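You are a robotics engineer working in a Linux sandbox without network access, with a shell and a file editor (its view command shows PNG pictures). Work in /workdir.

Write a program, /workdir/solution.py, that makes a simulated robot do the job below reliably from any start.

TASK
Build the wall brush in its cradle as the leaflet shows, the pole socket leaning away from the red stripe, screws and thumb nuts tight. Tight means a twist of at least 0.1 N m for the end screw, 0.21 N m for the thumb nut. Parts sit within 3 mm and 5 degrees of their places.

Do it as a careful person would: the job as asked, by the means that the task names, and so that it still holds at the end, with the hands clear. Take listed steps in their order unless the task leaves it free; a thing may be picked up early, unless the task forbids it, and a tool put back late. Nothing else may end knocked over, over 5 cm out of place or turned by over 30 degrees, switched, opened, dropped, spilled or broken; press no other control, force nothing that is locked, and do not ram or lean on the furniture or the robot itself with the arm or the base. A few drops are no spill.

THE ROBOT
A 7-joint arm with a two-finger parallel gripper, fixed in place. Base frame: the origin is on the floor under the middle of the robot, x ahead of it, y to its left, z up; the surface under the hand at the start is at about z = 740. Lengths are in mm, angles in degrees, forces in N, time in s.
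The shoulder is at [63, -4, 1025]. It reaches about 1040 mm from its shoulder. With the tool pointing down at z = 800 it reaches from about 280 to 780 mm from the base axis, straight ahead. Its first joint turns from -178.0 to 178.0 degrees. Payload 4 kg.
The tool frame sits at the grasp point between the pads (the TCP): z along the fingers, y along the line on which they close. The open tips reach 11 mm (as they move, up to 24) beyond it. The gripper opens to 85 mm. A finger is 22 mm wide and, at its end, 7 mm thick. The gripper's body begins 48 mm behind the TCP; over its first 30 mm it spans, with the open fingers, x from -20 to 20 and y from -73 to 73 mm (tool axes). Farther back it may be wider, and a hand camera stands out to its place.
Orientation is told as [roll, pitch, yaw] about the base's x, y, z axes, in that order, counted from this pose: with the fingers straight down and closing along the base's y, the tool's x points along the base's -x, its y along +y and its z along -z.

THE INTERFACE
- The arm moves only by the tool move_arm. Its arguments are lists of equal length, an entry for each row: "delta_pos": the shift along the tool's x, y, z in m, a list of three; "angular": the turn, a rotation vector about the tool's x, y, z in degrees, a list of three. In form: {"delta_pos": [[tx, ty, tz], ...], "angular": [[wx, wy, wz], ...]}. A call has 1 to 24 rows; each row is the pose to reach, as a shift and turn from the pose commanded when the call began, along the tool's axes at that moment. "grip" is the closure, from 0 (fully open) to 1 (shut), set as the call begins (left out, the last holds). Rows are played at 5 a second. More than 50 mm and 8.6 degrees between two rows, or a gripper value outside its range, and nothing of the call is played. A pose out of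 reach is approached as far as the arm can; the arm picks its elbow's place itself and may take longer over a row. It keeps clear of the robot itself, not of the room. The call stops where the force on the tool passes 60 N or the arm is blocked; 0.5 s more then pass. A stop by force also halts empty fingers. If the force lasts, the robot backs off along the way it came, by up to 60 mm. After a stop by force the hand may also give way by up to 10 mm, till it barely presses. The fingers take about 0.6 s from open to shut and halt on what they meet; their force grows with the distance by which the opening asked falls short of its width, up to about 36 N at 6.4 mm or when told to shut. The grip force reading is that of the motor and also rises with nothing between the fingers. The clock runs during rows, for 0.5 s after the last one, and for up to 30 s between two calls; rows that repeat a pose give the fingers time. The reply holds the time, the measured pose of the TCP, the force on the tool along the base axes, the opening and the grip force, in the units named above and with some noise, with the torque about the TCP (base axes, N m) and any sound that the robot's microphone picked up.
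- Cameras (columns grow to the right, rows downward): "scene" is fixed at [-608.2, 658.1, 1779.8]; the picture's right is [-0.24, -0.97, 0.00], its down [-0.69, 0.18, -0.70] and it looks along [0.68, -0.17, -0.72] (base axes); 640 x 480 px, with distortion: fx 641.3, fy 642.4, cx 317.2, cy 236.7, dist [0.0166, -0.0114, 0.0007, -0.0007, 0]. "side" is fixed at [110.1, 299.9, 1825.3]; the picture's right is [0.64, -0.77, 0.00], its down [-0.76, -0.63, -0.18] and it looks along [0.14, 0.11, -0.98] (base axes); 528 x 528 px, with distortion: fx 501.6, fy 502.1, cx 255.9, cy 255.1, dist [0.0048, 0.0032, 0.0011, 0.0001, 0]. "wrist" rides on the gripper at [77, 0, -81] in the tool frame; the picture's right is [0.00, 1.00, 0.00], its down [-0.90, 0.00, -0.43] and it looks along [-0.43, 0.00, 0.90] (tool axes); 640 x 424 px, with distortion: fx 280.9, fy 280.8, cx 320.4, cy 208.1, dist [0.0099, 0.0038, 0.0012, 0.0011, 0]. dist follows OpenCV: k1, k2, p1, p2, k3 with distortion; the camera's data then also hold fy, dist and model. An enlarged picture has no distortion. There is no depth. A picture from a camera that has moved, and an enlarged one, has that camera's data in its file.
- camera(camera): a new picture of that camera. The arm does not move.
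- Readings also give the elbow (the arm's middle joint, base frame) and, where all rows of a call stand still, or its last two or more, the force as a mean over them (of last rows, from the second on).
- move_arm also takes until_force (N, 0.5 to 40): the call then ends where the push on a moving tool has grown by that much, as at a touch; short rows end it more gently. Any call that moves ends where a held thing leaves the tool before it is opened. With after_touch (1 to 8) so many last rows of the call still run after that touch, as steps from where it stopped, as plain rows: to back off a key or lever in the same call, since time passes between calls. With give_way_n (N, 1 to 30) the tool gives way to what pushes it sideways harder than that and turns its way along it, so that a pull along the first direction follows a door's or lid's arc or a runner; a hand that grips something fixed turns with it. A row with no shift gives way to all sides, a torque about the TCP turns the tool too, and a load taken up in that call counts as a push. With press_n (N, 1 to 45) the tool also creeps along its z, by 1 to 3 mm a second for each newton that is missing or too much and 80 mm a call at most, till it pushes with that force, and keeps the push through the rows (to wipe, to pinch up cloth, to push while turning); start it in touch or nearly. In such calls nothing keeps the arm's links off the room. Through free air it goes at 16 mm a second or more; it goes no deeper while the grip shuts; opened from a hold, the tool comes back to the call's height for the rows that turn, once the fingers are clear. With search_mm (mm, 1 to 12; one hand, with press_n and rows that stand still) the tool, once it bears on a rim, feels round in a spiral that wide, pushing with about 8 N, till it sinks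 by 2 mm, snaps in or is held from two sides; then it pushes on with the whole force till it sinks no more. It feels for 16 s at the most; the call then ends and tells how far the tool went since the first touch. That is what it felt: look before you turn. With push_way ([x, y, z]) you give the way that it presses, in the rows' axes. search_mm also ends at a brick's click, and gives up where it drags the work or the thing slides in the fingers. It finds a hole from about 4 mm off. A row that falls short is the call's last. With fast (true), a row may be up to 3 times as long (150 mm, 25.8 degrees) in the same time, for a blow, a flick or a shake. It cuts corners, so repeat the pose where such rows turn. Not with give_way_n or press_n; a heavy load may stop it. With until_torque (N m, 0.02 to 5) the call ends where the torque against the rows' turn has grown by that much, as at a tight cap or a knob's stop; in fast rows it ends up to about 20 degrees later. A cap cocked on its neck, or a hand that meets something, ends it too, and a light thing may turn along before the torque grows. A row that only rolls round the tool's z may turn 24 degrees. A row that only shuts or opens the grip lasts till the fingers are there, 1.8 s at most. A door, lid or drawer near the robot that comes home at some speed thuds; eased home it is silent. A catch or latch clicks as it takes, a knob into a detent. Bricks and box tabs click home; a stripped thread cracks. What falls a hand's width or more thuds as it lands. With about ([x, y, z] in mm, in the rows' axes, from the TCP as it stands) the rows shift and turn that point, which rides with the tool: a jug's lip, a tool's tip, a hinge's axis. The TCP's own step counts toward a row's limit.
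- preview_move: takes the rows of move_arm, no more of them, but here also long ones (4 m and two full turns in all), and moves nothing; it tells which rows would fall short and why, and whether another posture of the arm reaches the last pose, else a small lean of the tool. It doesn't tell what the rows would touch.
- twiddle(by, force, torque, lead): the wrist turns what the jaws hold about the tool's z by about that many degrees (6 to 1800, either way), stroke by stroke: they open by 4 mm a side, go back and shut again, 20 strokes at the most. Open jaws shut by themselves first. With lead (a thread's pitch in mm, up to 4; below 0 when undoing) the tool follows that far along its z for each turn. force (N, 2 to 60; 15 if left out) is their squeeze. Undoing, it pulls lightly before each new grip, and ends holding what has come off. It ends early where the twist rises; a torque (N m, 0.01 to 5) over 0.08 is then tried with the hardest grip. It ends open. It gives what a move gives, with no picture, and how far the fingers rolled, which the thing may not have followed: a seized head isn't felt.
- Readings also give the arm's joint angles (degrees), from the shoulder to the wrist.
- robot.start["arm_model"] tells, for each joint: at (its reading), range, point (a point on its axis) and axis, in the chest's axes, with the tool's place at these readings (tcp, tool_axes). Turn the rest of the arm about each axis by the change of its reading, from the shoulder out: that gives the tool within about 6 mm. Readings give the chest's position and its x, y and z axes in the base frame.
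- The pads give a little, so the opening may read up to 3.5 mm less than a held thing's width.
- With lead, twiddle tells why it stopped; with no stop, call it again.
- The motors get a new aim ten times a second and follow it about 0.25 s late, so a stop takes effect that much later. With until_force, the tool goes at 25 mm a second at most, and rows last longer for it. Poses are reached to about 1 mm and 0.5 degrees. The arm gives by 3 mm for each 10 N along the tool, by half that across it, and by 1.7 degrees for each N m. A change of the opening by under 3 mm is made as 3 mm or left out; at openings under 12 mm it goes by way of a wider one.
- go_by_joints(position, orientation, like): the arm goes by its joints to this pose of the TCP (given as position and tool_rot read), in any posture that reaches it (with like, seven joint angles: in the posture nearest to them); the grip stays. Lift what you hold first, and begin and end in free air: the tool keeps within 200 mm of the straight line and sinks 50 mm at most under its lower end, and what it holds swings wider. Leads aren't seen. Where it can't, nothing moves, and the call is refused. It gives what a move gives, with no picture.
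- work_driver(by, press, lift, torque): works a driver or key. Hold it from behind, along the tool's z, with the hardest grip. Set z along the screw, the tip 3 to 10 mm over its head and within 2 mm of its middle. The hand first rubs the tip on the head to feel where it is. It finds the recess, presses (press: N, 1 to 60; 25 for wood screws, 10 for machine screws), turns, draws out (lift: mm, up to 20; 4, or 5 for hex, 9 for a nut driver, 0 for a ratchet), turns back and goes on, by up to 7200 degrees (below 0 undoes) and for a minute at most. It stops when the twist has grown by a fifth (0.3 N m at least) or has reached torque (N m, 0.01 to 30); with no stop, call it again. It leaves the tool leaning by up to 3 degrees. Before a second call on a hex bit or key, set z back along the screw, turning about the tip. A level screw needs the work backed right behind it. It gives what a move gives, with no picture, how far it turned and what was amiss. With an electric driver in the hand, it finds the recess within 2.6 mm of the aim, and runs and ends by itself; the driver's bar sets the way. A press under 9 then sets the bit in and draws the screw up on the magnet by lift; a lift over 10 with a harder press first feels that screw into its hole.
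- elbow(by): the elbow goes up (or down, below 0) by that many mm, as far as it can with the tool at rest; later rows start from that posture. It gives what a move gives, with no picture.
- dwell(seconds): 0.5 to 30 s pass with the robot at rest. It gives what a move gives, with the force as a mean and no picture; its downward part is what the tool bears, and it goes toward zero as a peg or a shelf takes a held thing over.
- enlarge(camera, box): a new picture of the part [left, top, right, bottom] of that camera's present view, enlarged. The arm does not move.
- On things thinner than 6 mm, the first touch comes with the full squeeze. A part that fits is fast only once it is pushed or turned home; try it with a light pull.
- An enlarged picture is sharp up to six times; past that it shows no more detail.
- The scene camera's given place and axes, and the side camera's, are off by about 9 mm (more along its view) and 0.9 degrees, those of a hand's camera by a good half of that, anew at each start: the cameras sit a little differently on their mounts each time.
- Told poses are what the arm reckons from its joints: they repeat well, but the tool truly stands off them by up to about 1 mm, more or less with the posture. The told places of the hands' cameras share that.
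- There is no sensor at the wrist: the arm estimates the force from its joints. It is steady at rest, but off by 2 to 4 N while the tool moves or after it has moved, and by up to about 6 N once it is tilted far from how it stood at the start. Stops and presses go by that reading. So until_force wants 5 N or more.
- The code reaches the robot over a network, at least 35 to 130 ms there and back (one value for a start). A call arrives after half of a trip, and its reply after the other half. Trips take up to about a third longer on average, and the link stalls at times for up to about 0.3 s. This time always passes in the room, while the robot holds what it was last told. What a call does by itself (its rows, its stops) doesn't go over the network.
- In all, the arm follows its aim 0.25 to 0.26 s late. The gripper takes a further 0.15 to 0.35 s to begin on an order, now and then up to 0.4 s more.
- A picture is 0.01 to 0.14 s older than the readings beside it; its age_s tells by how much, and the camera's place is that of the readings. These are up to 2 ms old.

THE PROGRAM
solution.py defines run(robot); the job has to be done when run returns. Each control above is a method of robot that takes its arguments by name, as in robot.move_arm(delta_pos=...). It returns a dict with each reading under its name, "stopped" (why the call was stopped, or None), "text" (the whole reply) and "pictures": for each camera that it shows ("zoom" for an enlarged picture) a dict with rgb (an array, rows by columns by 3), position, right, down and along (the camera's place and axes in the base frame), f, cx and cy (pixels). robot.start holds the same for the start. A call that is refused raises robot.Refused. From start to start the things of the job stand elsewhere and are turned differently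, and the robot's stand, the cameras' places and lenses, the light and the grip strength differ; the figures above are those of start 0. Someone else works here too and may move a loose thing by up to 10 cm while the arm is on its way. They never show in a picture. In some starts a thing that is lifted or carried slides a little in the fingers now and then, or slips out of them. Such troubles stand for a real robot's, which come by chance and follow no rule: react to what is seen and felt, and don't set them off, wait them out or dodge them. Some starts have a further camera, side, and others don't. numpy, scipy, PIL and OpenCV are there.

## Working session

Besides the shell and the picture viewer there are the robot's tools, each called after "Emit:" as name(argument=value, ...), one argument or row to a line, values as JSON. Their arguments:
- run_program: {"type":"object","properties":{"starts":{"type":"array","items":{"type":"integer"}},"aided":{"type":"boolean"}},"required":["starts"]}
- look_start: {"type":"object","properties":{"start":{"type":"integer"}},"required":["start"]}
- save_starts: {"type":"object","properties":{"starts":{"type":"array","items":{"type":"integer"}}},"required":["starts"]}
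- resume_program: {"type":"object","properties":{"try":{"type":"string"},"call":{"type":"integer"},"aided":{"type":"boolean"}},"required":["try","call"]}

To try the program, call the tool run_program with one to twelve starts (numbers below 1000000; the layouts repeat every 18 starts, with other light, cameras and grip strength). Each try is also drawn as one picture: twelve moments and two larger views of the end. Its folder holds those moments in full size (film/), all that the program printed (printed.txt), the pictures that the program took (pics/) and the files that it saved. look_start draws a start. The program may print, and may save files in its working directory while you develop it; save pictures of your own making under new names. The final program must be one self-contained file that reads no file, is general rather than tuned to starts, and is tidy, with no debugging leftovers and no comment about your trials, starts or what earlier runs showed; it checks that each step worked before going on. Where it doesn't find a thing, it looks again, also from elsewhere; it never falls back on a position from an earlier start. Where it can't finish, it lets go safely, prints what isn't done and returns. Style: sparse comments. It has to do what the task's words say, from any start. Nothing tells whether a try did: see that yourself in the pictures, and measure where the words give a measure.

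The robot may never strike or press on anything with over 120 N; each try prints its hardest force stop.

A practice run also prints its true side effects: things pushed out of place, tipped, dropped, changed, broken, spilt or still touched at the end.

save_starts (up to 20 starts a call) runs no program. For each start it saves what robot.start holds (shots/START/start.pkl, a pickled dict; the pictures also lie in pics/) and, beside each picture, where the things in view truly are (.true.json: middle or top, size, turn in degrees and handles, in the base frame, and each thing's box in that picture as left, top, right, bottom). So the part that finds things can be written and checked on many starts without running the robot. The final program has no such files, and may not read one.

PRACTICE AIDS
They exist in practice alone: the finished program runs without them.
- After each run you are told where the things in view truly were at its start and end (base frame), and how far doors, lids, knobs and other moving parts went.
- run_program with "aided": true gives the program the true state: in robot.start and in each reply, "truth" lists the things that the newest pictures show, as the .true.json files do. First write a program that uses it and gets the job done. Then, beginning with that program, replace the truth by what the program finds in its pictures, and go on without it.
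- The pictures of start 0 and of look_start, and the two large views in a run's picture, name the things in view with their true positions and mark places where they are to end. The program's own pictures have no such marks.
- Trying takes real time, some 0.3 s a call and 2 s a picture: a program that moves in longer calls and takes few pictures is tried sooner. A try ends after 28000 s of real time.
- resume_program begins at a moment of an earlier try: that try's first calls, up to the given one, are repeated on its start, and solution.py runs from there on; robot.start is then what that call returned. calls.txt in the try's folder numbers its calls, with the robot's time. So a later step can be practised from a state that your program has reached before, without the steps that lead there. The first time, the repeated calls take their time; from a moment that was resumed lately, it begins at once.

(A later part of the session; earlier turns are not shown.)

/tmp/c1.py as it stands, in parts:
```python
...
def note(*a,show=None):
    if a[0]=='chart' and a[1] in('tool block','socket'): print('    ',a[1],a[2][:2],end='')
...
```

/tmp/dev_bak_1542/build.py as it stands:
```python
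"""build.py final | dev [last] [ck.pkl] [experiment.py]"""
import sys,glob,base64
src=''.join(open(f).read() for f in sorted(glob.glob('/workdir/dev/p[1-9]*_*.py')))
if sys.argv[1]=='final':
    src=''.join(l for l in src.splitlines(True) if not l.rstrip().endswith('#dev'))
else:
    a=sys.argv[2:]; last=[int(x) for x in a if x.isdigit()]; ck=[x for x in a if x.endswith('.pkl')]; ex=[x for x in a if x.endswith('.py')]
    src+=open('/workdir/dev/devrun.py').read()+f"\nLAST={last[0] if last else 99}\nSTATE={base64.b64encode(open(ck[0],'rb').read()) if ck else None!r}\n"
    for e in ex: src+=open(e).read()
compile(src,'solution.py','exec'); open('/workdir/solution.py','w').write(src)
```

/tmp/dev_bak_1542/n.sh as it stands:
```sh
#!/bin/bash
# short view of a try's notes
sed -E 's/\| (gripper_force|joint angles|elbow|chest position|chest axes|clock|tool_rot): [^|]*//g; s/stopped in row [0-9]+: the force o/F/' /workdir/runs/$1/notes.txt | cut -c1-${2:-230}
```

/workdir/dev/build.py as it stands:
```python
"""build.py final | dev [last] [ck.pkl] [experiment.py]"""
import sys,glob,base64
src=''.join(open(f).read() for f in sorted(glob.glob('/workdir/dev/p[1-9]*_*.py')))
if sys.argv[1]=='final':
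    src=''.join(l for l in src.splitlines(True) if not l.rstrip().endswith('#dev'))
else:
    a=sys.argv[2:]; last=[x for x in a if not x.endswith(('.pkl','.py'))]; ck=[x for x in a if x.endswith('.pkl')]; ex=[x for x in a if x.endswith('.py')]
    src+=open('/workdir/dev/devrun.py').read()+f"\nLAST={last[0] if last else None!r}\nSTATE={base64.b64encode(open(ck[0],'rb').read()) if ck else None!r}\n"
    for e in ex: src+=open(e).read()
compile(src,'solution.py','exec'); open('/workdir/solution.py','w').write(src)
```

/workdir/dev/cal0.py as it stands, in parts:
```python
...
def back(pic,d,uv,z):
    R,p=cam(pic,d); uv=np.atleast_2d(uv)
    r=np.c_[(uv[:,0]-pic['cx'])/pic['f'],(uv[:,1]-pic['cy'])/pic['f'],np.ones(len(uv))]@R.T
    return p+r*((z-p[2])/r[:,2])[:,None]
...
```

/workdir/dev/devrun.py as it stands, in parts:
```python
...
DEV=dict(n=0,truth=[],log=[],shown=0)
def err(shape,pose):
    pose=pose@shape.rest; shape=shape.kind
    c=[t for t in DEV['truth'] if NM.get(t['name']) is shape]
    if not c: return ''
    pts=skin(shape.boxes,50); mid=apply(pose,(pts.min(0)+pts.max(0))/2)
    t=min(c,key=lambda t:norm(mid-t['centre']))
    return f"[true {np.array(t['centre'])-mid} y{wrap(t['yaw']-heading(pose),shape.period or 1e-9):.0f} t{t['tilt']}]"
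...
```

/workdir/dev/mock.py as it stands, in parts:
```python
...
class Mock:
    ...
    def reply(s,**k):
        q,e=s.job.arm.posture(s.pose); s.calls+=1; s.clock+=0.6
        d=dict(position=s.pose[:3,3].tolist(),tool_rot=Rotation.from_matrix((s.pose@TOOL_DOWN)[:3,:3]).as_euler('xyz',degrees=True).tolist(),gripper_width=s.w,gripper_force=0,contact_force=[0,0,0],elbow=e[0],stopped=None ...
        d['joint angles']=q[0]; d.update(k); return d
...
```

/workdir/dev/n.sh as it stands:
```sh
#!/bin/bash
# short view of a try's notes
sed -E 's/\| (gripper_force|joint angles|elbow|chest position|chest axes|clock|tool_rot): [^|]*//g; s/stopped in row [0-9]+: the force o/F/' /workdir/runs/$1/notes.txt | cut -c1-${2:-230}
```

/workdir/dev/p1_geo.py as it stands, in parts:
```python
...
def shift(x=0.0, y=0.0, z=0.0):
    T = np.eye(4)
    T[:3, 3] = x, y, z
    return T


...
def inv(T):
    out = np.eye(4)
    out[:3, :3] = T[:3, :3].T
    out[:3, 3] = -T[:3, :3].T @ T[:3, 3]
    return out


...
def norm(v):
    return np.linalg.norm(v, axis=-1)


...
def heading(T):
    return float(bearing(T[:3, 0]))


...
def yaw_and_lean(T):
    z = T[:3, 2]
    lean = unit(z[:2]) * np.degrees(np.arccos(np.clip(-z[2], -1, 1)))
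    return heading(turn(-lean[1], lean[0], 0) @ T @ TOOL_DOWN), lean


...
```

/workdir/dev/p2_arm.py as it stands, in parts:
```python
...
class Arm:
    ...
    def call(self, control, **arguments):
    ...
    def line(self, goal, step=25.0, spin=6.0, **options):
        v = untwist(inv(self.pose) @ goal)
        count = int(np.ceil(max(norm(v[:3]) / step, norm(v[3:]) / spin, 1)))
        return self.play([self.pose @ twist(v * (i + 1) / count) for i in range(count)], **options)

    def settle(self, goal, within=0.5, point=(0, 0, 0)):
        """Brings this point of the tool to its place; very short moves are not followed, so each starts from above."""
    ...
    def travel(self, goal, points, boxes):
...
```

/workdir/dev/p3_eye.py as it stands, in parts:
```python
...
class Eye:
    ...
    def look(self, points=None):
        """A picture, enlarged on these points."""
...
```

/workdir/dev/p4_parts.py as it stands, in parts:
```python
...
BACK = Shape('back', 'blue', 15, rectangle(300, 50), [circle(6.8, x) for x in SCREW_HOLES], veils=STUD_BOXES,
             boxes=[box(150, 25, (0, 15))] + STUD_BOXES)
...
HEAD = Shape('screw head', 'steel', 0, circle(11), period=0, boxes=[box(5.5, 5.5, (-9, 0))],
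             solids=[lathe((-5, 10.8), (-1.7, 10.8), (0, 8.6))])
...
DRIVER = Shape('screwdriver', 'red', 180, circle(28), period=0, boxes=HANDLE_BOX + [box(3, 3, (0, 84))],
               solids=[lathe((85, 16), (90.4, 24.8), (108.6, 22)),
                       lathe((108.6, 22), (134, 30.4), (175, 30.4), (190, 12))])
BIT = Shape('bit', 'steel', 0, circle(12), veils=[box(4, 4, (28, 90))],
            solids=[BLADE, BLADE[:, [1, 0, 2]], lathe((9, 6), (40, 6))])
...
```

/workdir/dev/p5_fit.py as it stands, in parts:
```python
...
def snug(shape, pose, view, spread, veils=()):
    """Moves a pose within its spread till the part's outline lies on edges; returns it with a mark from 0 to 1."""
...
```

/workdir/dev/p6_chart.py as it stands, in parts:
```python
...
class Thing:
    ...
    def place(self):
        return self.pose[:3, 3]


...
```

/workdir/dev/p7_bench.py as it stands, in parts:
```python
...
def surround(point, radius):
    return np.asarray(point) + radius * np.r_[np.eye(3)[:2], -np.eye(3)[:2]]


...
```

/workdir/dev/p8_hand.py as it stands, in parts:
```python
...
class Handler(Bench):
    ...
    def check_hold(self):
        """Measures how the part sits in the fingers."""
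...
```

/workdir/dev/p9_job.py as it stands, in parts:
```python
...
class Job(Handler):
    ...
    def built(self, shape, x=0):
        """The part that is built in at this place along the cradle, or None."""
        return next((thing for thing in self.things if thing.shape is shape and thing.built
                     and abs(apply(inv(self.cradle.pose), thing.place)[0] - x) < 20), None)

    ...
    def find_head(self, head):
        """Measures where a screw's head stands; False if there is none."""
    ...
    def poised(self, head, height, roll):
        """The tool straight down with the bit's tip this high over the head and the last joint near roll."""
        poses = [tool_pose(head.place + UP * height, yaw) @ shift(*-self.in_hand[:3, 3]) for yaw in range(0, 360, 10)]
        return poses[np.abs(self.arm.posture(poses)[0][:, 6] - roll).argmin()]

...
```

```bash
cd /workdir; cat /tmp/wd.py; python3 /tmp/wd.py '023_*' | cut -c1-220; nproc; free -g
```

```text
import re,glob,sys
for d in sorted(glob.glob('/workdir/runs/'+sys.argv[1])):
    mv={int(l.split()[0]):l for l in open(d+'/moves.txt')}
    out=[]
    for l in open(d+'/notes.txt'):
        if ' work_driver ' in l:
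            n=int(l.split()[0]); p=mv[max(k for k in mv if k<n)]
            g=lambda l,k:re.search(k+r'\[([^]]*)\]',l).group(1)
            pos0=eval(g(p,'-> ')); pos1=eval(g(mv[n],'-> ')); rot=eval(re.findall(r'\[([^]]*)\]',mv[n].split('->')[1])[1])
            t=re.search(r'turned: ([-0-9.]+)',l); s=re.search(r'stopped: ([^|]*)',l); c=re.search(r'clock: ([0-9.]+)',l).group(1)
            out.append(f"  {n} t{c} q7 {eval(g(p,' q'))[6]:.0f} q4 {eval(g(p,' q'))[3]:.0f} d {[round(b-a,1) for a,b in zip(pos0,pos1)]} lean {rot[:2]} turned {t and t.group(1)} {s.group(1).strip() if s else ''}")
        if ' pick screwdriver' in l: out.append('  pick '+' '.join(l.split()[3:5]))
    print(d[-7:]); print('\n'.join(out))
start37
  pick 26.90 38.60
  325 t610.6 q7 20 q4 67 d [0.1, -0.8, -13.7] lean (0.1, -0.3) turned 587.0 
  326 t657.2 q7 -170 q4 70 d [0.4, -0.5, -2.2] lean (0.0, -0.6) turned 817.0 
  327 t684.8 q7 -158 q4 70 d [-0.9, 0.1, -6.0] lean (-0.1, -0.3) turned 458.0 the twist has grown
  342 t755.9 q7 30 q4 74 d [0.5, -0.8, -12.1] lean (-0.1, -0.6) turned 725.0 
  343 t804.0 q7 -174 q4 76 d [-0.1, -1.2, -2.5] lean (0.0, -0.8) turned 817.0 
  344 t830.5 q7 -171 q4 76 d [0.8, 1.9, -5.0] lean (0.4, -0.8) turned 333.0 the twist has grown
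start38
  pick 26.90 40.50
  268 t512.7 q7 23 q4 57 d [-2.6, -2.6, -8.6] lean (0.2, 0.3) turned 705.0 
  269 t560.9 q7 -151 q4 60 d [0.3, 0.4, -2.5] lean (-0.1, 0.4) turned 818.0 
  270 t587.7 q7 -138 q4 60 d [-0.2, -0.5, -5.7] lean (0.4, 0.4) turned 334.0 the twist has grown
  285 t659.4 q7 33 q4 58 d [-0.7, -3.1, -10.6] lean (0.2, 0.2) turned 716.0 
  286 t707.5 q7 -169 q4 59 d [0.7, 1.8, -1.3] lean (-0.2, 0.3) turned 817.0 
  287 t732.1 q7 -156 q4 59 d [1.5, 0.1, -6.2] lean (-0.1, 0.2) turned 308.0 the twist has grown
start39
  pick 26.70 42.90
  286 t565.4 q7 32 q4 60 d [-1.3, -1.6, -6.8] lean (-0.1, -0.3) turned 453.0 
  287 t612.3 q7 -146 q4 61 d [0.0, 0.5, -2.3] lean (0.1, -0.2) turned 818.0 
  288 t642.0 q7 -129 q4 61 d [-0.5, 0.7, -5.8] lean (0.2, 0.3) turned 409.0 the twist has grown
  302 t677.4 q7 31 q4 59 d [3.3, 6.1, -7.9] lean (1.2, 0.7) turned 133.0 the bit has left its recess
  313 t750.5 q7 -44 q4 59 d [-4.6, 5.5, -12.5] lean (2.3, 1.6) turned 0.0 the bit has found no recess
  325 t778.1 q7 104 q4 58 d [-5.7, 2.3, -7.9] lean (0.9, 1.9) turned 130.0 the bit has left its recess
  pick 26.70 42.40
  367 t880.6 q7 23 q4 58 d [9.0, 6.3, -10.8] lean (0.0, 1.2) turned 61.0 the bit has found no recess
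  381 t958.1 q7 -58 q4 59 d [-4.1, 3.6, -10.7] lean (0.7, 1.6) turned 0.0 the bit has found no recess
  393 t1025.1 q7 104 q4 58 d [-2.6, -0.3, -3.7] lean (0.1, 0.1) turned 532.0 
  394 t1070.1 q7 -152 q4 59 d [-0.8, 0.0, -6.7] lean (-0.6, -0.5) turned 805.0 the twist has grown
start41

start42
  pick 27.00 41.60
  323 t572.8 q7 28 q4 64 d [11.8, 1.4, -8.9] lean (2.1, 0.7) turned 121.0 the bit has found no recess
  336 t646.4 q7 -50 q4 64 d [-0.7, -0.5, -3.7] lean (0.5, 0.0) turned 191.0 
  337 t695.6 q7 -166 q4 65 d [-2.6, -0.4, -2.2] lean (-0.2, 0.0) turned 818.0 
  338 t725.8 q7 -158 q4 65 d [1.6, -0.4, -6.2] lean (-0.1, -0.6) turned 508.0 the twist has grown
  350 t788.4 q7 22 q4 75 d [-1.5, 9.1, -13.8] lean (2.3, 3.5) turned 182.0 the bit has left its recess
  364 t821.8 q7 -49 q4 77 d [7.4, 3.6, -3.2] lean (1.4, 2.4) turned 32.0 the bit has left its recess
  381 t860.9 q7 110 q4 75 d [-1.8, 2.5, -12.9] lean (1.3, 3.6) turned 149.0 the bit has left its recess
  pick 27.00 41.40
  428 t983.3 q7 26 q4 76 d [-1.8, -0.6, -6.5] lean (0.0, -0.5) turned 706.0 
  429 t1030.3 q7 -174 q4 78 d [-0.3, 0.0, -1.5] lean (0.0, -0.5) turned 818.0 
  430 t1042.0 q7 -168 q4 78 d [1.2, 0.9, -5.2] lean (0.2, -0.5) turned 110.0 the twist has grown
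start45

start48
  pick 26.60 33.00
  292 t552.8 q7 25 q4 70 d [-0.7, -3.4, -12.2] lean (-0.3, -0.6) turned 655.0 
  293 t601.0 q7 -174 q4 74 d [-0.1, -0.3, -3.1] lean (0.1, -1.4) turned 818.0 
  294 t627.0 q7 -168 q4 75 d [1.4, 1.5, -5.6] lean (-0.3, -1.5) turned 309.0 the twist has grown
  312 t706.3 q7 28 q4 71 d [-1.3, -0.2, -13.4] lean (0.0, -1.4) turned 665.0 
  313 t756.3 q7 -168 q4 74 d [-0.6, 1.4, -2.4] lean (-0.2, -1.7) turned 846.0 
  314 t788.2 q7 -174 q4 76 d [-0.4, -0.6, -5.2] lean (0.5, -2.3) turned 340.0 the twist has grown
start49
  pick 26.70 21.30
  362 t660.8 q7 18 q4 73 d [2.5, 3.3, -21.3] lean (0.3, -0.9) turned 0.0 the bit has found no recess
  375 t726.8 q7 -42 q4 75 d [-7.2, -5.1, -9.1] lean (0.0, -1.3) turned 163.0 the bit has left its recess
  390 t798.7 q7 96 q4 74 d [-1.9, -0.5, -6.7] lean (-0.2, -0.5) turned 746.0 
  391 t854.5 q7 -169 q4 77 d [0.1, 2.4, 0.7] lean (-0.4, -0.7) turned 220.0 
  392 t896.4 q7 -174 q4 77 d [1.4, -0.6, -6.1] lean (0.1, -1.3) turned 495.0 the twist has grown
  406 t975.8 q7 22 q4 66 d [0.5, -0.8, -14.0] lean (0.3, -1.0) turned 0.0 the bit has found no recess
  419 t1044.8 q7 -37 q4 68 d [-1.4, -6.4, -10.2] lean (0.2, -1.6) turned 431.0 the bit has left its recess
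  434 t1120.0 q7 107 q4 67 d [-5.9, 3.9, -5.3] lean (-0.1, -1.7) turned 553.0 
  435 t1179.4 q7 -174 q4 71 d [-3.1, -3.8, -2.0] lean (0.0, -2.2) turned 301.0 
  436 t1233.8 q7 -169 q4 73 d [6.2, 1.3, -5.7] lean (-0.7, 0.0) turned 509.0 the twist has grown
start51
  pick 26.90 29.30
  330 t646.5 q7 22 q4 59 d [-0.9, 2.5, -6.8] lean (0.7, -0.2) turned 0.0 the bit has found no recess
  344 t709.5 q7 -39 q4 61 d [4.5, 11.6, -10.1] lean (0.0, -0.5) turned 493.0 it turns freely and follows no thread
  361 t787.0 q7 104 q4 59 d [-3.7, -0.4, -5.3] lean (0.0, -1.2) turned 754.0 
  362 t833.9 q7 -139 q4 62 d [-1.0, -0.9, -2.2] lean (-0.2, -1.4) turned 655.0 
  363 t855.5 q7 -151 q4 63 d [1.7, 0.3, -4.8] lean (-0.3, -0.9) turned 237.0 the twist has grown
  377 t926.5 q7 26 q4 59 d [-1.4, 5.7, -4.3] lean (0.1, -1.5) turned 695.0 
  378 t973.3 q7 -155 q4 61 d [-0.4, -0.8, -2.9] lean (0.1, -1.5) turned 817.0 
  379 t998.5 q7 -144 q4 62 d [1.0, 0.0, -5.4] lean (0.0, -1.1) turned 333.0 the twist has grown
start52
  pick 26.90 35.50
  276 t489.3 q7 25 q4 57 d [0.9, 3.5, -9.4] lean (0.3, 1.0) turned 161.0 the bit has left its recess
  287 t563.3 q7 -48 q4 57 d [-4.9, 0.9, -12.8] lean (0.3, 1.6) turned 0.0 the bit has found no recess
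  299 t625.1 q7 101 q4 57 d [-0.5, 2.2, -8.3] lean (0.1, 0.6) turned 162.0 the bit has left its recess
  pick 26.90 35.70
  345 t772.7 q7 19 q4 54 d [6.7, 3.6, -20.0] lean (1.5, 3.6) turned 291.0 
  346 t821.6 q7 -148 q4 48 d [1.0, -3.5, -0.3] lean (-0.3, 0.0) turned 364.0 
  347 t874.9 q7 -155 q4 56 d [-0.8, 2.2, -0.9] lean (-1.0, -0.6) turned 729.0 
  348 t928.2 q7 -140 q4 57 d [-3.7, 3.5, 0.6] lean (-1.3, -0.1) turned 730.0 
  349 t980.3 q7 -126 q4 57 d [-6.1, 1.9, 0.0] lean (-1.2, 0.2) turned 730.0 
  350 t992.6 q7 -112 q4 56 d [0.8, 2.7, -4.9] lean (-1.1, 0.6) turned 56.0 the bit has slid off the head
  363 t1070.6 q7 -48 q4 58 d [-1.8, -3.1, -3.7] lean (-0.9, 0.7) turned 0.0 the bit has found no recess
  375 t1144.6 q7 101 q4 57 d [-3.4, -1.4, -7.7] lean (0.0, 0.1) turned 684.0 
  376 t1172.5 q7 -142 q4 59 d [1.1, -0.1, -5.6] lean (0.0, 0.2) turned 391.0 the twist has grown
  388 t1242.3 q7 38 q4 76 d [0.0, -0.8, -7.9] lean (0.0, 0.1) turned 756.0 
  389 t1290.7 q7 -174 q4 77 d [-0.1, 0.2, -2.6] lean (0.1, 0.1) turned 818.0 
  390 t1318.8 q7 -168 q4 77 d [0.6, 0.4, -5.4] lean (0.2, -0.1) turned 283.0 the twist has grown
start54

start61
  pick 26.70 38.50
  307 t632.4 q7 19 q4 73 d [-0.9, -2.6, -6.1] lean (-0.2, 0.3) turned 514.0 
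  308 t663.1 q7 -174 q4 74 d [-1.4, -5.5, -7.6] lean (0.2, -0.8) turned 492.0 the bit has left its recess
  322 t727.4 q7 -56 q4 75 d [-1.1, 3.0, -4.4] lean (0.2, 0.6) turned 584.0 
  323 t777.5 q7 -174 q4 75 d [-1.8, -2.1, -4.6] lean (0.1, -0.1) turned 907.0 
  324 t790.5 q7 -166 q4 76 d [0.3, 0.8, -4.4] lean (0.0, 0.5) turned 138.0 the twist has grown
  337 t872.4 q7 25 q4 66 d [-5.5, -0.1, -2.0] lean (0.7, 1.2) turned 494.0 
  338 t930.4 q7 -169 q4 66 d [1.3, 0.3, -4.7] lean (0.2, 0.4) turned 866.0 
  339 t967.6 q7 -171 q4 68 d [-1.7, 0.4, -2.1] lean (-0.1, -0.1) turned 547.0 it turns freely and follows no thread
  352 t1007.2 q7 -59 q4 67 d [-2.6, 0.6, -12.5] lean (-0.5, -0.2) turned 156.0 the twist has grown
2
               total        used        free      shared  buff/cache   available
Mem:               3           0           3           0           0           3
Swap:              0           0           0
```

```bash
cd /workdir; dev/n.sh 023_start39 420 | awk '$1>=285 && $1<=345' ; ls runs/023_start39/ck*
```

```text
286 work_driver {'by': 3600, 'press': 10, 'lift': 4, 'torque': 0.25} clock: 565.4 | position: [373.2, 492.5, 970.1] | contact_force: [-0.5, 0.5, -1.8] | moment: [-0.24, -0.17, 0.11] | gripper_width: 26.7 | turned: 453.0
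287 work_driver {'by': 3600, 'press': 10, 'lift': 4, 'torque': 0.25} clock: 612.3 | position: [373.2, 493.0, 967.8] | contact_force: [-1.6, -0.5, -2.5] | moment: [-0.14, -0.3, -0.09] | gripper_width: 26.7 | turned: 818.0
288 work_driver {'by': 3600, 'press': 10, 'lift': 4, 'torque': 0.25} clock: 642.0 | position: [372.7, 493.7, 962.0] | contact_force: [-1.1, 0.1, -0.4] | moment: [-0.28, -0.24, -0.02] | gripper_width: 26.7 | turned: 409.0 | stopped: the twist has grown
290 handle 0.89 [-0.3  0.1  0.7  0.   0.  -0. ]
291 bit 0.79 [-0.1  0.3  0.  -0.   0.   0.3] tip [  0.4  -0.4 154.9] [true [0.7 1.6 1. ] y-0 t0]
293 driven the twist has grown [-0.1  0.2 -8.8] 0.09 [  0.4  -0.4 154.9]
293 == done tightening the screw at -136 mm 647.60 53
295 handle 0.94 [-0.5  0.2  0.9 -0.  -0.   0. ]
296 bit 0.83 [ 0.2 -0.1  0.   0.  -0.  -1.3] tip [  0.6  -0.4 154. ] [true [0.8 1.1 0.3] y-0 t1]
297 head 0.77 [ 0.7 -1.6  0.   0.   0.   0. ]
302 work_driver {'by': 3600, 'press': 10, 'lift': 4, 'torque': 0.25} clock: 677.4 | position: [568.6, 305.4, 967.0] | contact_force: [-0.7, -0.9, 0.4] | moment: [-0.03, -0.06, 0.04] | gripper_width: 26.7 | turned: 133.0 | stopped: the bit has left its recess
304 handle 1.00 [-0.4 -0.   0.9  0.  -0.   0. ]
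305 bit 0.70 [ 0.  -0.1  0.   0.  -0.  -1.1] tip [  1.   -0.5 153.2] [true [ 0.6  0.7 -0.6] y0 t1]
306 driven the bit has left its recess [ 1.   1.  -2.1] 6.90 [  1.   -0.5 153.2]
308 handle 0.88 [ 0.2 -0.  -0.6  0.  -0.   0. ]
309 bit 0.73 [-0.1  0.1  0.   0.  -0.  -0.3] tip [  0.8  -0.5 153.7] [true [ 0.9  0.7 -0.4] y-0 t1]
310 head 0.72 [-0.9  0.  -0.1  0.   0.   0. ]
313 work_driver {'by': 3600, 'press': 10, 'lift': 4, 'torque': 0.25} clock: 750.5 | position: [559.6, 307.9, 961.9] | contact_force: [-2.3, -1.9, -1.1] | mean force: [-1.38, -0.51, 2.35] | moment: [0.22, -0.47, -0.1] | gripper_width: 26.7 | turned: 0.0 | stopped: the bit has found no recess
315 handle 0.97 [ 0.  -0.  -0.1  0.  -0.   0. ]
316 bit 0.75 [0.1 0.1 0.  0.  0.  0.8] tip [  0.7  -0.4 153.9] [true [ 0.5  0.6 -0. ] y-0 t3]
318 driven the bit has found no recess [-0.4 12.1 -7.7] 1.23 [  0.7  -0.4 153.9]
320 handle 0.98 [-0.1  0.   0.2  0.  -0.   0. ]
321 bit 0.78 [-0.1 -0.   0.   0.  -0.  -2. ] tip [  0.8  -0.4 153.7] [true [0.8 0.4 0.1] y-0 t0]
322 head 0.78 [0.8 0.5 0.  0.  0.  0. ]
325 work_driver {'by': 3600, 'press': 10, 'lift': 4, 'torque': 0.25} clock: 778.1 | position: [560.4, 304.1, 966.6] | contact_force: [-1.9, -1.7, -2.1] | moment: [-0.02, -0.3, -0.01] | gripper_width: 26.7 | turned: 130.0 | stopped: the bit has left its recess
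327 handle 0.90 [ 1.1 -0.  -2.6  0.  -0.   0. ]
328 bit 0.81 [-0.4 -0.2  0.   0.   0.  -0. ] tip [  0.1  -0.6 156.2] [true [1.2 0.8 2. ] y0 t2]
329 driven the bit has left its recess [ 0.3  1.4 -5.4] 3.48 [  0.1  -0.6 156.2]
329 TROUBLE tightening the screw at 136 mm the screw did not come tight 
334 handle 1.00 [-1.   0.   2.6  0.  -0.   0. ]
335 bit 0.49 [ 0.2  0.1  0.   0.  -0.  -0.3] tip [  0.9  -0.4 153.7] [true [ 0.5 -0.1 -0.1] y0 t0]
336 sight tool block 0.98 [-0.3  0.2 -0.  -0.   0.   0. ] [true [1.  0.2 0.1] y-0 t0]
341 lower screwdriver None [-1.4  0.6  3.5] [ 0.2 -0.1  0.3 -0.  -0.1  0.2]
344 sight tool block 0.95 [ 0.1  0.1 -0.   0.   0.  -0. ] [true [1.1 0.1 0.1] y-0 t0]
345 standing 0.68 [-0.1  0.7 -0.4  1.6  0.  -0. ] [true [0.6 0.2 0.5] y0 t1]
345 == done recovery 808.60 60
345 plan screwdriver (0, 16, array([  0.,   0., 154.,   0.,   0.,   0.]))
runs/023_start39/ck_0035_1.pkl
runs/023_start39/ck_0057_2.pkl
runs/023_start39/ck_0082_3.pkl
runs/023_start39/ck_0107_4.pkl
runs/023_start39/ck_0128_5.pkl
runs/023_start39/ck_0152_6.pkl
runs/023_start39/ck_0173_7.pkl
runs/023_start39/ck_0200_8.pkl
runs/023_start39/ck_0237_9.pkl
runs/023_start39/ck_0259_10.pkl
runs/023_start39/ck_0293_11.pkl
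runs/023_start39/ck_0345_12.pkl
runs/023_start39/ck_0398_13.pkl
runs/023_start39/ck_0411_14.pkl
runs/023_start39/ck_0433_15.pkl
runs/023_start39/ck_0453_16.pkl
runs/023_start39/ck_0519_17.pkl
runs/023_start39/ck_0542_18.pkl
runs/023_start39/ck_0608_19.pkl
runs/023_start39/ck_0610_20.pkl
```

```bash
cd /workdir; cat > dev/e7.py <<'EOF'

def screw_truth(head):
    c=[t for t in DEV['truth'] if t['name']=='end screw']
    if not c: return None
    t=min(c,key=lambda t:norm(np.array(t['centre'])-head.place)); return {k:t[k] for k in ('centre','yaw','tilt')}
def state(job,tag,head):
    arm=job.arm; tip=(arm.pose@job.in_hand)[:3,3]
    note(tag,'tip',tip-head.place,'lean',yaw_and_lean(arm.pose)[1],'F',arm.force,'M',str(arm.reply['moment']),'q7',arm.joints[6],'t',arm.robot.clock,str(arm.reply['stopped'])[:60])
def roll(job,by,step,**k):
    n=int(np.ceil(abs(by)/step))
    job.arm.call('move_arm',delta_pos=[[0,0,0]]*(n+1),angular=[[0,0,by*min(i+1,n)/n] for i in range(n+1)],about=job.in_hand[:3,3].tolist(),**k)
def experiment(job):
    arm=job.arm; head=job.built(HEAD,136)
    job.travel(job.poised(head,32,150)); job.check_hold(); job.find_head(head); note('truth',screw_truth(head),head.place)
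    for (dx,dy,press) in [(0,0,10),(0,0,16),(1.2,0,10),(0,-1.2,16),(-2,0,10),(0,2,16)]:
        note('--- try',dx,dy,press)
        goal=shift(dx,dy)@job.poised(head,3,150)
        arm.settle(goal,0.5,job.in_hand[:3,3]); state(job,'settled',head)
        arm.line(shift(z=-10)@goal,step=0.7,until_force=6); state(job,'touch',head)
        for by in (45,45,90):
            roll(job,by,7.5,press_n=press); state(job,'rolled',head)
        arm.line(shift(z=12)@arm.pose,step=4)
        roll(job,-170,20)
        job.travel(job.poised(head,32,150)); job.check_hold()
        t=screw_truth(head); head.pose[2,3]=t['centre'][2]+13; job.find_head(head); note('truth',t,head.place)
EOF
python3 dev/build.py dev runs/023_start39/ck_0293_11.pkl dev/e7.py
```

```text
(no output)
```

Emit:
resume_program(
  try="023_start39",
  call=293,
  aided=true,
)

```text
start 39: the program ran to its end; ended at 805 s after 90 calls; force stops 0; side effects: wb tools pz is still touched; picture: runs/024_start39/film.png
truly, at the start (base frame, mm): brush frame middle [399.0, 253.0, 758.0], turned -42.0 degrees; vinyl bristle block middle [309.0, 567.0, 764.0], turned -18.0 degrees; concrete bristle block middle [183.0, 538.0, 764.0], turned 14.0 degrees; grout bristle block middle [180.0, 687.0, 764.0], turned 157.0 degrees; concrete bristle block middle [315.0, 660.0, 764.0], turned 100.0 degrees; vinyl bristle block middle [270.0, 465.0, 764.0], turned -119.0 degrees; brush back middle [532.0, 466.0, 758.0], turned -46.0 degrees; pole socket middle [843.0, 345.0, 788.0], turned 44.0 degrees; end screw middle [435.0, 306.0, 744.0], turned -121.0 degrees; thumb nut middle [589.0, 133.0, 749.0], turned 78.0 degrees; end screw middle [712.0, 223.0, 744.0], turned 124.0 degrees; thumb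 nut middle [699.0, 312.0, 749.0], turned 125.0 degrees; frame rest middle [399.0, 253.0, 746.0], turned -42.0 degrees
truly, at the end (base frame, mm): brush frame middle [470.0, 399.0, 786.0], turned -45.0 degrees; vinyl bristle block middle [538.0, 331.0, 778.0], turned -45.0 degrees; concrete bristle block middle [504.0, 364.0, 778.0], turned -45.0 degrees; grout bristle block middle [470.0, 398.0, 778.0], turned 135.0 degrees; concrete bristle block middle [436.0, 432.0, 778.0], turned -45.0 degrees; vinyl bristle block middle [402.0, 466.0, 778.0], turned 135.0 degrees; brush back middle [469.0, 399.0, 810.0], turned 135.0 degrees; pole socket middle [843.0, 345.0, 788.0], turned 44.0 degrees; end screw middle [374.0, 495.0, 798.0], turned 141.0 degrees; thumb nut middle [589.0, 133.0, 749.0], turned 78.0 degrees; end screw middle [566.0, 303.0, 801.0], turned -105.0 degrees; thumb nut middle [699.0, 312.0, 749.0], turned 125.0 degrees; cross screwdriver middle [566.0, 303.0, 943.0], turned 0.0 degrees; screw block middle [622.0, 198.0, 749.0], turned -45.0 degrees; frame rest middle [399.0, 253.0, 746.0], turned -42.0 degrees; tool block middle [708.0, 75.0, 775.0], turned 55.0 degrees
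Not done: tightening the screw at 136 mm
```

```bash
cd /workdir; dev/n.sh 024_start39 200 | grep -v handle
```

```text
298 bit 0.59 [-0.  -0.1 -0.   0.  -0.  -0.2] tip [  0.2  -0.5 155.4] [true [-0.6  0.5  1.3] y0 t0]
299 head 0.81 [ 1.3 -0.5 -0.1  0.   0.   0. ]
299 truth {'centre': [566.0, 302.0, 803.0], 'yaw': -85.0, 'tilt': 0} [566.5 301.5 815.9]
299 --- try 0 0 10
301 settled tip [0.1 0.5 2.8] lean [ 0.3 -0.2] F [-2.1 -1.3 -1.5] M [0.17, -0.43, -0.05] q7 139.30 t 659.10 None
302 touch tip [-0.1  0.3 -4.3] lean [-0.2 -0.2] F [-2.  -1.8  4.3] M [0.09, -0.09, -0.06] q7 139.50 t 662.90 None
303 rolled tip [-0.4  0.1 -4.5] lean [-0.2 -0.2] F [-1.7 -0.5 10.3] M [-0.18, 0.22, -0.01] q7 98.70 t 664.90 None
304 rolled tip [-0.6  0.3 -4.3] lean [-0.2 -0. ] F [-2.4 -0.5  8.9] M [-0.14, 0.19, 0.02] q7 57.80 t 666.90 None
305 rolled tip [-0.8  1.3 -4.6] lean [-0.2  0.3] F [-2.9  0.   8.1] M [-0.02, -0.08, 0.06] q7 -24.20 t 670.20 None
311 bit 0.54 [-0.  -0.   0.   0.   0.  -3.7] tip [  0.1  -0.5 155.8] [true [-0.8  0.8  2.1] y-0 t1]
312 head 0.80 [-0.1  0.3 -0.   0.   0.   0. ]
312 truth {'centre': [566.0, 302.0, 803.0], 'yaw': 94.0, 'tilt': 0} [566.6 301.8 816. ]
312 --- try 0 0 16
314 settled tip [ 0.  -0.   3.5] lean [-0.3  0.4] F [-1.9 -0.6 -2.1] M [0.12, -0.41, 0.04] q7 145.10 t 682.80 None
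315 touch tip [-0.1 -0.1 -4.9] lean [ 0.  -0.2] F [-2.3 -1.6  2.3] M [0.07, -0.17, -0.12] q7 145.40 t 686.80 None
316 rolled tip [-0.4 -0.2 -5.1] lean [ 0.  -0.4] F [-2.3 -3.  14.3] M [-0.24, 0.11, 0.13] q7 104.50 t 688.80 None
317 rolled tip [-0.4  0.3 -5.2] lean [-0.2 -0. ] F [-4.3 -1.3 14.7] M [-0.31, 0.39, -0.08] q7 63.60 t 690.80 None
318 rolled tip [-0.5  0.8 -5.5] lean [-0.3 -0.1] F [-3.6 -0.8 13.9] M [-0.14, 0.17, -0.05] q7 -18.80 t 694.00 None
324 bit 0.55 [ 0.2 -0.1 -0.  -0.  -0.  -2.5] tip [  0.   -0.7 155.7] [true [-0.3  0.4  1.5] y-0 t0]
325 head 0.80 [-0.7 -0.3  0.   0.   0.   0. ]
325 truth {'centre': [566.0, 302.0, 803.0], 'yaw': 75.0, 'tilt': 0} [565.9 302.  816. ]
325 --- try 1.20 0 10
329 settled tip [1.2 0.5 2.1] lean [-0.3  0.3] F [-0.9 -1.1 -1.7] M [-0.01, -0.31, 0.01] q7 147.00 t 709.20 None
330 touch tip [ 0.6 -0.2 -4. ] lean [-0.1 -0. ] F [-1.1  0.1  2. ] M [-0.19, -0.03, -0.01] q7 146.60 t 712.80 None
331 rolled tip [-0.  -0.5 -5.1] lean [-0.  -0.1] F [-2.8 -0.7  9.6] M [-0.23, 0.25, -0.05] q7 104.90 t 714.90 None
332 rolled tip [-0.2 -0.2 -5.2] lean [ 0.1 -0.1] F [-4.  -1.3  9. ] M [-0.29, 0.07, 0.07] q7 64.10 t 716.90 None
333 rolled tip [-0.2  0.8 -5.5] lean [-0.3  0.1] F [-3.3 -0.6 10.9] M [-0.16, 0.15, -0.04] q7 -18.40 t 720.10 None
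339 bit 0.66 [ 0.  0.  0. -0.  0.  2.] tip [ -0.   -0.6 155.7] [true [-0.4  0.1  1.5] y0 t0]
340 head 0.80 [ 0.7  0.4 -0.   0.   0.   0. ]
340 truth {'centre': [566.0, 302.0, 802.0], 'yaw': -94.0, 'tilt': 0} [566.8 301.8 815. ]
340 --- try 0 -1.20 16
343 settled tip [-0.  -1.   3.4] lean [-0.3  0. ] F [-1.2  0.1 -1.6] M [-0.02, -0.23, 0.16] q7 146.90 t 734.00 None
344 touch tip [-0.3 -0.2 -4.3] lean [0.2 0.3] F [-2.   0.9  2.8] M [0.2, -0.36, 0.01] q7 146.70 t 737.80 None
345 rolled tip [-0.6 -0.3 -4.5] lean [0.3 0.1] F [-3.9 -1.6 15.1] M [0.02, 0.15, 0.06] q7 105.50 t 739.80 None
346 rolled tip [-1.1  0.1 -4.6] lean [0.2 0.1] F [-3.9 -0.8 15.6] M [-0.05, 0.27, 0.0] q7 64.40 t 741.80 None
347 rolled tip [-1.1  0.8 -5.1] lean [0.1 0.3] F [-3.6 -0.3 12.9] M [0.24, 0.15, 0.01] q7 -17.90 t 745.00 None
355 bit 0.56 [-0.1  0.   0.   0.  -0.  -3.7] tip [ -0.1  -0.7 156.3] [true [-0.5  1.   2.6] y0 t1]
356 head 0.80 [-0.4 -0.5 -0.   0.   0.   0. ]
356 truth {'centre': [566.0, 302.0, 802.0], 'yaw': -107.0, 'tilt': 0} [566.1 301.8 815. ]
356 --- try -2 0 10
359 settled tip [-1.7 -0.1  2.9] lean [-0.1 -0.4] F [-1.4 -0.8 -2.4] M [-0.04, -0.33, 0.08] q7 148.10 t 761.20 None
360 touch tip [-2.  -0.2 -2.1] lean [0. 0.] F [-1.  -0.4  0.1] M [-0.11, -0.33, -0.04] q7 148.30 t 764.60 Fn the tool changed by as much 
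361 rolled tip [-1.9  1.4 -2.1] lean [0.  0.6] F [-1.7  0.   8. ] M [-0.19, 0.1, -0.14] q7 107.20 t 766.60 None
362 rolled tip [-0.7  2.4 -2.3] lean [0.5 0.7] F [-0.7 -1.4  8.1] M [0.35, -0.13, -0.05] q7 66.20 t 768.60 None
363 rolled tip [ 2.   1.3 -2.6] lean [0.9 0.5] F [ 0.  -0.3  9.1] M [-0.16, -0.57, 0.0] q7 -16.60 t 771.80 None
369 bit 0.61 [-0.   0.1  0.   0.  -0.  -2.5] tip [  0.4  -0.5 155.3] [true [0.5 0.1 1.6] y0 t1]
370 head 0.79 [ 0.1  0.2 -0.   0.   0.   0. ]
370 truth {'centre': [566.0, 302.0, 802.0], 'yaw': 75.0, 'tilt': 0} [566.3 301.9 815. ]
370 --- try 0 2 16
372 settled tip [0.4 2.  2.8] lean [ 0.  -0.1] F [-1.3 -0.9 -1.9] M [-0.04, -0.29, 0.1] q7 145.90 t 784.50 None
373 touch tip [-0.2  2.5 -1.5] lean [0.1 0.4] F [-1.2 -1.7 -1.2] M [0.12, -0.21, 0.04] q7 145.90 t 788.10 Fn the tool changed by as much 
374 rolled tip [ 1.3  2.2 -1.9] lean [0.  0.3] F [-2.3 -1.8 13.9] M [-0.08, -0.25, -0.01] q7 104.90 t 790.20 None
375 rolled tip [ 2.1  0.4 -1.8] lean [ 0.4 -0.3] F [-1.9 -3.7 16.7] M [-0.27, 0.03, 0.0] q7 63.40 t 792.20 None
376 rolled tip [ 0.8 -0.9 -2.2] lean [ 0.1 -0.5] F [-3.  -4.6 14. ] M [-0.29, -0.04, -0.07] q7 -19.10 t 795.40 None
382 bit 0.55 [ 0.3  0.5  0.   0.  -0.  -8.6] tip [ -0.2   0.1 155.5] [true [-0.  -0.1  1. ] y0 t1]
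383 head 0.80 [-0.1  0.3 -0.   0.   0.   0. ]
383 truth {'centre': [566.0, 303.0, 801.0], 'yaw': -105.0, 'tilt': 0} [566.5 302.2 814. ]
383 END ['tightening the screw at 136 mm', 'putting the screwdriver back']
```

```bash
cd /workdir
cat > dev/e8.py <<'EOF'

def screw_truth(head):
    c=[t for t in DEV['truth'] if t['name']=='end screw']
    if not c: return None
    t=min(c,key=lambda t:norm(np.array(t['centre'])-head.place)); return {k:t[k] for k in ('centre','yaw','tilt')}
def state(job,tag,head,start=None):
    arm=job.arm; tip=(arm.pose@job.in_hand)[:3,3]
    note(tag,'tip',tip-head.place,'F',arm.force,'M',str(arm.reply['moment']),'q7',arm.joints[6],'yaw',yaw_and_lean(arm.pose)[0],'t',arm.robot.clock,str(arm.reply['stopped'])[:70])
def roll(job,by,step,**k):
    n=int(np.ceil(abs(by)/step))
    return job.arm.call('move_arm',delta_pos=[[0,0,0]]*n,angular=[[0,0,by*(i+1)/n] for i in range(n)],about=job.in_hand[:3,3].tolist(),**k)['stopped']
def mean_m(job):
    m=[job.arm.call('dwell',seconds=0.5)['moment'][2] for _ in range(4)]
    note('moments',m,np.mean(m))
def experiment(job):
    arm=job.arm; head=job.built(HEAD,136); back=job.built(BACK)
    job.travel(job.poised(head,32,125)); job.check_hold()
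    spot=Thing(HEAD,back.pose@shift(120,0,15))
    arm.line(job.poised(spot,14,125)); arm.line(job.poised(spot,-18,125),step=1.5,until_force=6); state(job,'gauge',spot)
    job.in_hand[2,3]+=(arm.pose@job.in_hand)[2,3]-spot.place[2]; note('in hand',job.in_hand[:3,3])
    arm.line(job.poised(spot,25,125)); arm.line(job.poised(head,16,125))
    view = job.eye.look(surround((arm.pose @ job.in_hand)[:3, 3], 20))
    bit, mark = snug(BIT, view.tool @ job.in_hand, view, (3, 3, 0, 0, 0, 12)); job.in_hand=inv(view.tool)@bit; note('bit',mark,job.in_hand[:3,3],err(DRIVER,bit),show=(view,BIT,bit))
    job.find_head(head); note('truth',screw_truth(head),head.place)
    goal=job.poised(head,2,125)
    for i in range(9):
        arm.settle(goal,0.5,job.in_hand[:3,3]); state(job,'settled',head)
        arm.line(shift(z=-8-0.75*i)@goal,step=1.2,until_force=6); state(job,'touch',head)
        s=roll(job,270,11.3,press_n=12,until_torque=0.2); state(job,'rolled',head)
        if s and (arm.pose@job.in_hand)[2,3]<back.place[2]+15+2.5: break
        done=heading(inv(goal)@arm.pose)%360
        arm.line(shift(z=9)@arm.pose,step=5)
        roll(job,-done,23)
    mean_m(job)
    for k in range(3):
        roll(job,24,2,press_n=12,until_torque=0.12); state(job,'more',head); mean_m(job)
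    for k in range(6):
        roll(job,8,2,press_n=14); state(job,'forced',head); mean_m(job)
    arm.line(shift(z=30)@arm.pose,step=5); mean_m(job); job.check_hold(); note('truth',screw_truth(head))
EOF
python3 dev/build.py dev runs/023_start39/ck_0293_11.pkl dev/e8.py
```

```text
(no output)
```

Emit:
resume_program(
  try="023_start39",
  call=293,
  aided=true,
)

```text
start 39: the program ran to its end; ended at 907 s after 123 calls; force stops 0; side effects: wb tools pz is still touched; picture: runs/025_start39/film.png
truly, at the start (base frame, mm): brush frame middle [399.0, 253.0, 758.0], turned -42.0 degrees; vinyl bristle block middle [309.0, 567.0, 764.0], turned -18.0 degrees; concrete bristle block middle [183.0, 538.0, 764.0], turned 14.0 degrees; grout bristle block middle [180.0, 687.0, 764.0], turned 157.0 degrees; concrete bristle block middle [315.0, 660.0, 764.0], turned 100.0 degrees; vinyl bristle block middle [270.0, 465.0, 764.0], turned -119.0 degrees; brush back middle [532.0, 466.0, 758.0], turned -46.0 degrees; pole socket middle [843.0, 345.0, 788.0], turned 44.0 degrees; end screw middle [435.0, 306.0, 744.0], turned -121.0 degrees; thumb nut middle [589.0, 133.0, 749.0], turned 78.0 degrees; end screw middle [712.0, 223.0, 744.0], turned 124.0 degrees; thumb nut middle [699.0, 312.0, 749.0], turned 125.0 degrees; frame rest middle [399.0, 253.0, 746.0], turned -42.0 degrees
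truly, at the end (base frame, mm): brush frame middle [470.0, 398.0, 786.0], turned -45.0 degrees; brush back middle [470.0, 399.0, 810.0], turned 135.0 degrees; pole socket middle [843.0, 345.0, 788.0], turned 44.0 degrees; end screw middle [374.0, 495.0, 798.0], turned 141.0 degrees; thumb nut middle [589.0, 133.0, 749.0], turned 78.0 degrees; end screw middle [566.0, 302.0, 803.0], turned -124.0 degrees; thumb nut middle [699.0, 312.0, 749.0], turned 125.0 degrees; cross screwdriver middle [567.0, 304.0, 927.0], turned -124.0 degrees; screw block middle [622.0, 198.0, 749.0], turned -45.0 degrees; frame rest middle [399.0, 253.0, 746.0], turned -42.0 degrees; tool block middle [708.0, 75.0, 775.0], turned 55.0 degrees; leaflet middle [686.0, 649.0, 873.0], turned -51.0 degrees
Not done: tightening the screw at 136 mm
```

```bash
cd /workdir; dev/n.sh 025_start39 170 | grep -v -e handle -e dwell
```

```text
297 bit 0.67 [ 0.2 -0.1  0.   0.  -0.  -1.1] tip [  0.2  -0.4 155.1] [true [-0.3  0.9  1. ] y0 t1]
299 gauge tip [-0.3 -0.3 -0.1] F [-3.4 -1.4 -0.7] M [0.15, -0.46, -0.01] q7 119.90 yaw -20.00 t 659.20 Fn the tool changed by as much as was ask
299 in hand [  0.2  -0.4 154.9]
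302 bit 0.81 [  0.3  -0.4 154.9] [true [0.5 0.7 0.7] y-0 t0]
303 head 0.84 [ 1.4 -0.4 -0.   0.   0.   0. ]
303 truth {'centre': [566.0, 302.0, 803.0], 'yaw': -85.0, 'tilt': 0} [566.6 301.5 815.9]
306 settled tip [-0.4 -0.1  2.6] F [-1.8 -1.  -1.6] M [0.09, -0.35, 0.05] q7 121.50 yaw -19.80 t 666.00 None
307 touch tip [-0.5  0.1 -2.5] F [-1.1  0.  -0.9] M [-0.03, -0.19, 0.0] q7 121.50 yaw -19.80 t 668.50 Fn the tool changed by as much as was aske
308 rolled tip [-0.   1.2 -4.2] F [-2.2 -2.  10.4] M [-0.12, 0.09, 0.01] q7 -124.70 yaw 70.20 t 676.70 None
312 settled tip [-0.2 -0.2  1.7] F [-1.9  0.5 -1.1] M [-0.26, -0.19, 0.01] q7 103.50 yaw -20.10 t 685.10 None
313 touch tip [-0.3 -0.1 -3.6] F [-2.6 -0.4  0. ] M [-0.21, -0.3, 0.05] q7 103.30 yaw -20.10 t 687.80 Fn the tool changed by as much as was aske
314 rolled tip [ 0.3  0.9 -4.3] F [-3.1 -1.8 12.3] M [-0.18, 0.06, -0.06] q7 -140.50 yaw 69.90 t 696.00 None
319 settled tip [-0.1  0.3  2.3] F [-0.9 -0.1 -1.6] M [-0.16, -0.18, 0.1] q7 102.50 yaw -20.20 t 705.90 None
320 touch tip [-0.1  0.2 -3.7] F [-1.  -1.2  0.2] M [0.01, -0.24, 0.18] q7 102.80 yaw -19.70 t 708.50 Fn the tool changed by as much as was ask
321 rolled tip [-0.1  0.9 -4.2] F [-3.8 -1.  10.8] M [-0.17, -0.08, -0.04] q7 -140.80 yaw 70.30 t 716.00 None
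324 settled tip [-0.1 -0.4  1.3] F [-0.8 -0.8 -1.5] M [-0.06, -0.13, -0.08] q7 103.10 yaw -20.00 t 723.50 None
325 touch tip [-0.5  0.1 -2.6] F [-2.3 -1.2 -0.6] M [0.05, -0.42, 0.01] q7 103.20 yaw -20.10 t 725.60 Fn the tool changed by as much as was aske
326 rolled tip [ 0.2  0.7 -4.4] F [-2.5 -1.2 10.5] M [-0.06, 0.22, 0.02] q7 -140.50 yaw 69.90 t 733.80 None
333 settled tip [ 0.3 -0.3  2.5] F [-1.  -1.3 -1.4] M [-0.02, -0.22, 0.09] q7 102.30 yaw -19.90 t 746.20 None
334 touch tip [-0.3  0.5 -3.7] F [-1.1 -1.2 -0.3] M [0.08, -0.22, 0.01] q7 102.00 yaw -20.30 t 748.70 Fn the tool changed by as much as was ask
335 rolled tip [ 1.   1.3 -4.4] F [-1.1 -0.2  9.7] M [0.01, 0.08, 0.07] q7 -141.30 yaw 70.00 t 757.50 None
339 settled tip [-0.1  0.3  1.9] F [-1.4  0.3 -1.6] M [-0.14, -0.39, -0.07] q7 102.80 yaw -20.10 t 766.20 None
340 touch tip [-0.3 -0.1 -3.6] F [-0.9 -1.3 -0.3] M [0.04, -0.22, 0.06] q7 102.60 yaw -20.10 t 768.70 Fn the tool changed by as much as was aske
341 rolled tip [-0.2  0.9 -4.6] F [-2.9 -1.3 11. ] M [-0.17, 0.12, 0.02] q7 -140.60 yaw 69.80 t 776.30 None
345 settled tip [-0.3 -0.2  1.4] F [-0.8 -0.3 -0.7] M [-0.11, -0.13, 0.04] q7 102.40 yaw -20.00 t 785.00 None
346 touch tip [-0.6  0.3 -3.8] F [-0.5 -0.4  0. ] M [-0.11, -0.1, 0.07] q7 102.20 yaw -20.00 t 787.60 Fn the tool changed by as much as was ask
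347 rolled tip [ 0.1  0.5 -4.4] F [-3.  -1.9 10. ] M [0.05, 0.0, -0.05] q7 -141.10 yaw 70.30 t 795.20 None
350 settled tip [ 0.  -0.3  1.4] F [-0.5  0.2 -2. ] M [-0.18, -0.28, -0.05] q7 103.40 yaw -20.20 t 802.60 None
351 touch tip [ 0.2  0.1 -3.8] F [-0.2  0.   0.4] M [-0.22, -0.25, 0.04] q7 102.70 yaw -20.20 t 805.00 Fn the tool changed by as much as was aske
352 rolled tip [ 0.5  1.1 -4.5] F [-3.4 -1.7 12.7] M [-0.29, 0.0, -0.07] q7 -141.10 yaw 69.90 t 812.50 None
356 settled tip [ 0.1 -0.   1.8] F [-0.5 -1.4 -1.5] M [0.07, -0.16, 0.19] q7 102.20 yaw -19.80 t 821.50 None
357 touch tip [ 0.   0.3 -3.7] F [-0.4 -1.5  0.5] M [0.09, -0.14, 0.2] q7 102.00 yaw -19.80 t 823.90 Fn the tool changed by as much as was aske
358 rolled tip [ 0.3  1.  -4.6] F [-2.9 -0.8 11.6] M [-0.11, -0.09, -0.06] q7 -141.80 yaw 70.20 t 831.50 None
364 moments [-0.02, -0.01, -0.02, -0.02] -0.02
365 stopped stopped in row 12: the torque grew by the amount asked; the commanded pose is now the measured one
365 more tip [-0.6  0.1 -3.9] F [-1.5  0.1 -2.3] M [-0.18, -0.14, 0.11] q7 82.10 yaw -42.20 t 846.50 stopped in row 12: the torque grew by the amount asked; the commanded
369 moments [0.11, 0.11, 0.11, 0.11] 0.11
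370 more tip [-0.2  0.3 -3.9] F [-2.4 -0.9 12.9] M [-0.39, 0.14, -0.08] q7 60.50 yaw -66.10 t 854.00 None
374 moments [-0.09, -0.09, -0.09, -0.09] -0.09
375 stopped stopped in row 6: the torque grew by the amount asked; the commanded pose is now the measured one
375 more tip [-0.5  0.4 -3.8] F [-1.4  0.1 -0.8] M [-0.14, -0.25, 0.01] q7 50.80 yaw -76.40 t 860.70 stopped in row 6: the torque grew by the amount asked; the commanded 
379 moments [0.01, 0.01, 0.01, 0.01] 0.01
380 forced tip [-0.4  0.6 -3.8] F [-3.6 -2.3 13.1] M [-0.37, -0.1, 0.02] q7 43.60 yaw -84.20 t 866.60 None
384 moments [0.03, 0.02, 0.02, 0.02] 0.02
385 forced tip [-0.3  0.6 -3.9] F [-2.6 -2.2 13. ] M [-0.39, -0.04, -0.04] q7 36.00 yaw -92.50 t 872.50 None
389 moments [-0.02, -0.01, -0.01, -0.02] -0.01
390 forced tip [-0.3  0.7 -3.9] F [-1.9 -2.  12.6] M [-0.36, 0.07, -0.09] q7 29.00 yaw -100.20 t 878.40 None
394 moments [-0.08, -0.09, -0.09, -0.09] -0.09
395 forced tip [-0.1  0.8 -4.1] F [-2.6 -2.9 11.2] M [-0.01, -0.06, -0.01] q7 21.70 yaw -108.40 t 884.30 None
399 moments [-0.03, -0.04, -0.03, -0.03] -0.03
400 forced tip [-0.1  0.7 -4.2] F [-3.9 -1.9 13.2] M [-0.21, -0.09, 0.1] q7 14.40 yaw -116.40 t 890.10 None
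404 moments [0.1, 0.1, 0.1, 0.1] 0.10
405 forced tip [ 0.1  0.9 -4.2] F [-2.5 -1.2 13. ] M [-0.37, 0.03, -0.01] q7 7.10 yaw -124.30 t 896.00 None
409 moments [-0.01, -0.01, 0.0, 0.0] -0.01
414 moments [-0.1, -0.1, -0.1, -0.1] -0.10
416 bit 0.74 [ 0.6 -0.1  0.  -0.  -0.  -1.6] tip [ -0.1  -0.5 153.9] [true [ 1.1  1.8 -0. ] y-0 t1]
416 truth {'centre': [566.0, 302.0, 803.0], 'yaw': -124.0, 'tilt': 0}
416 END ['tightening the screw at 136 mm', 'putting the screwdriver back']
```

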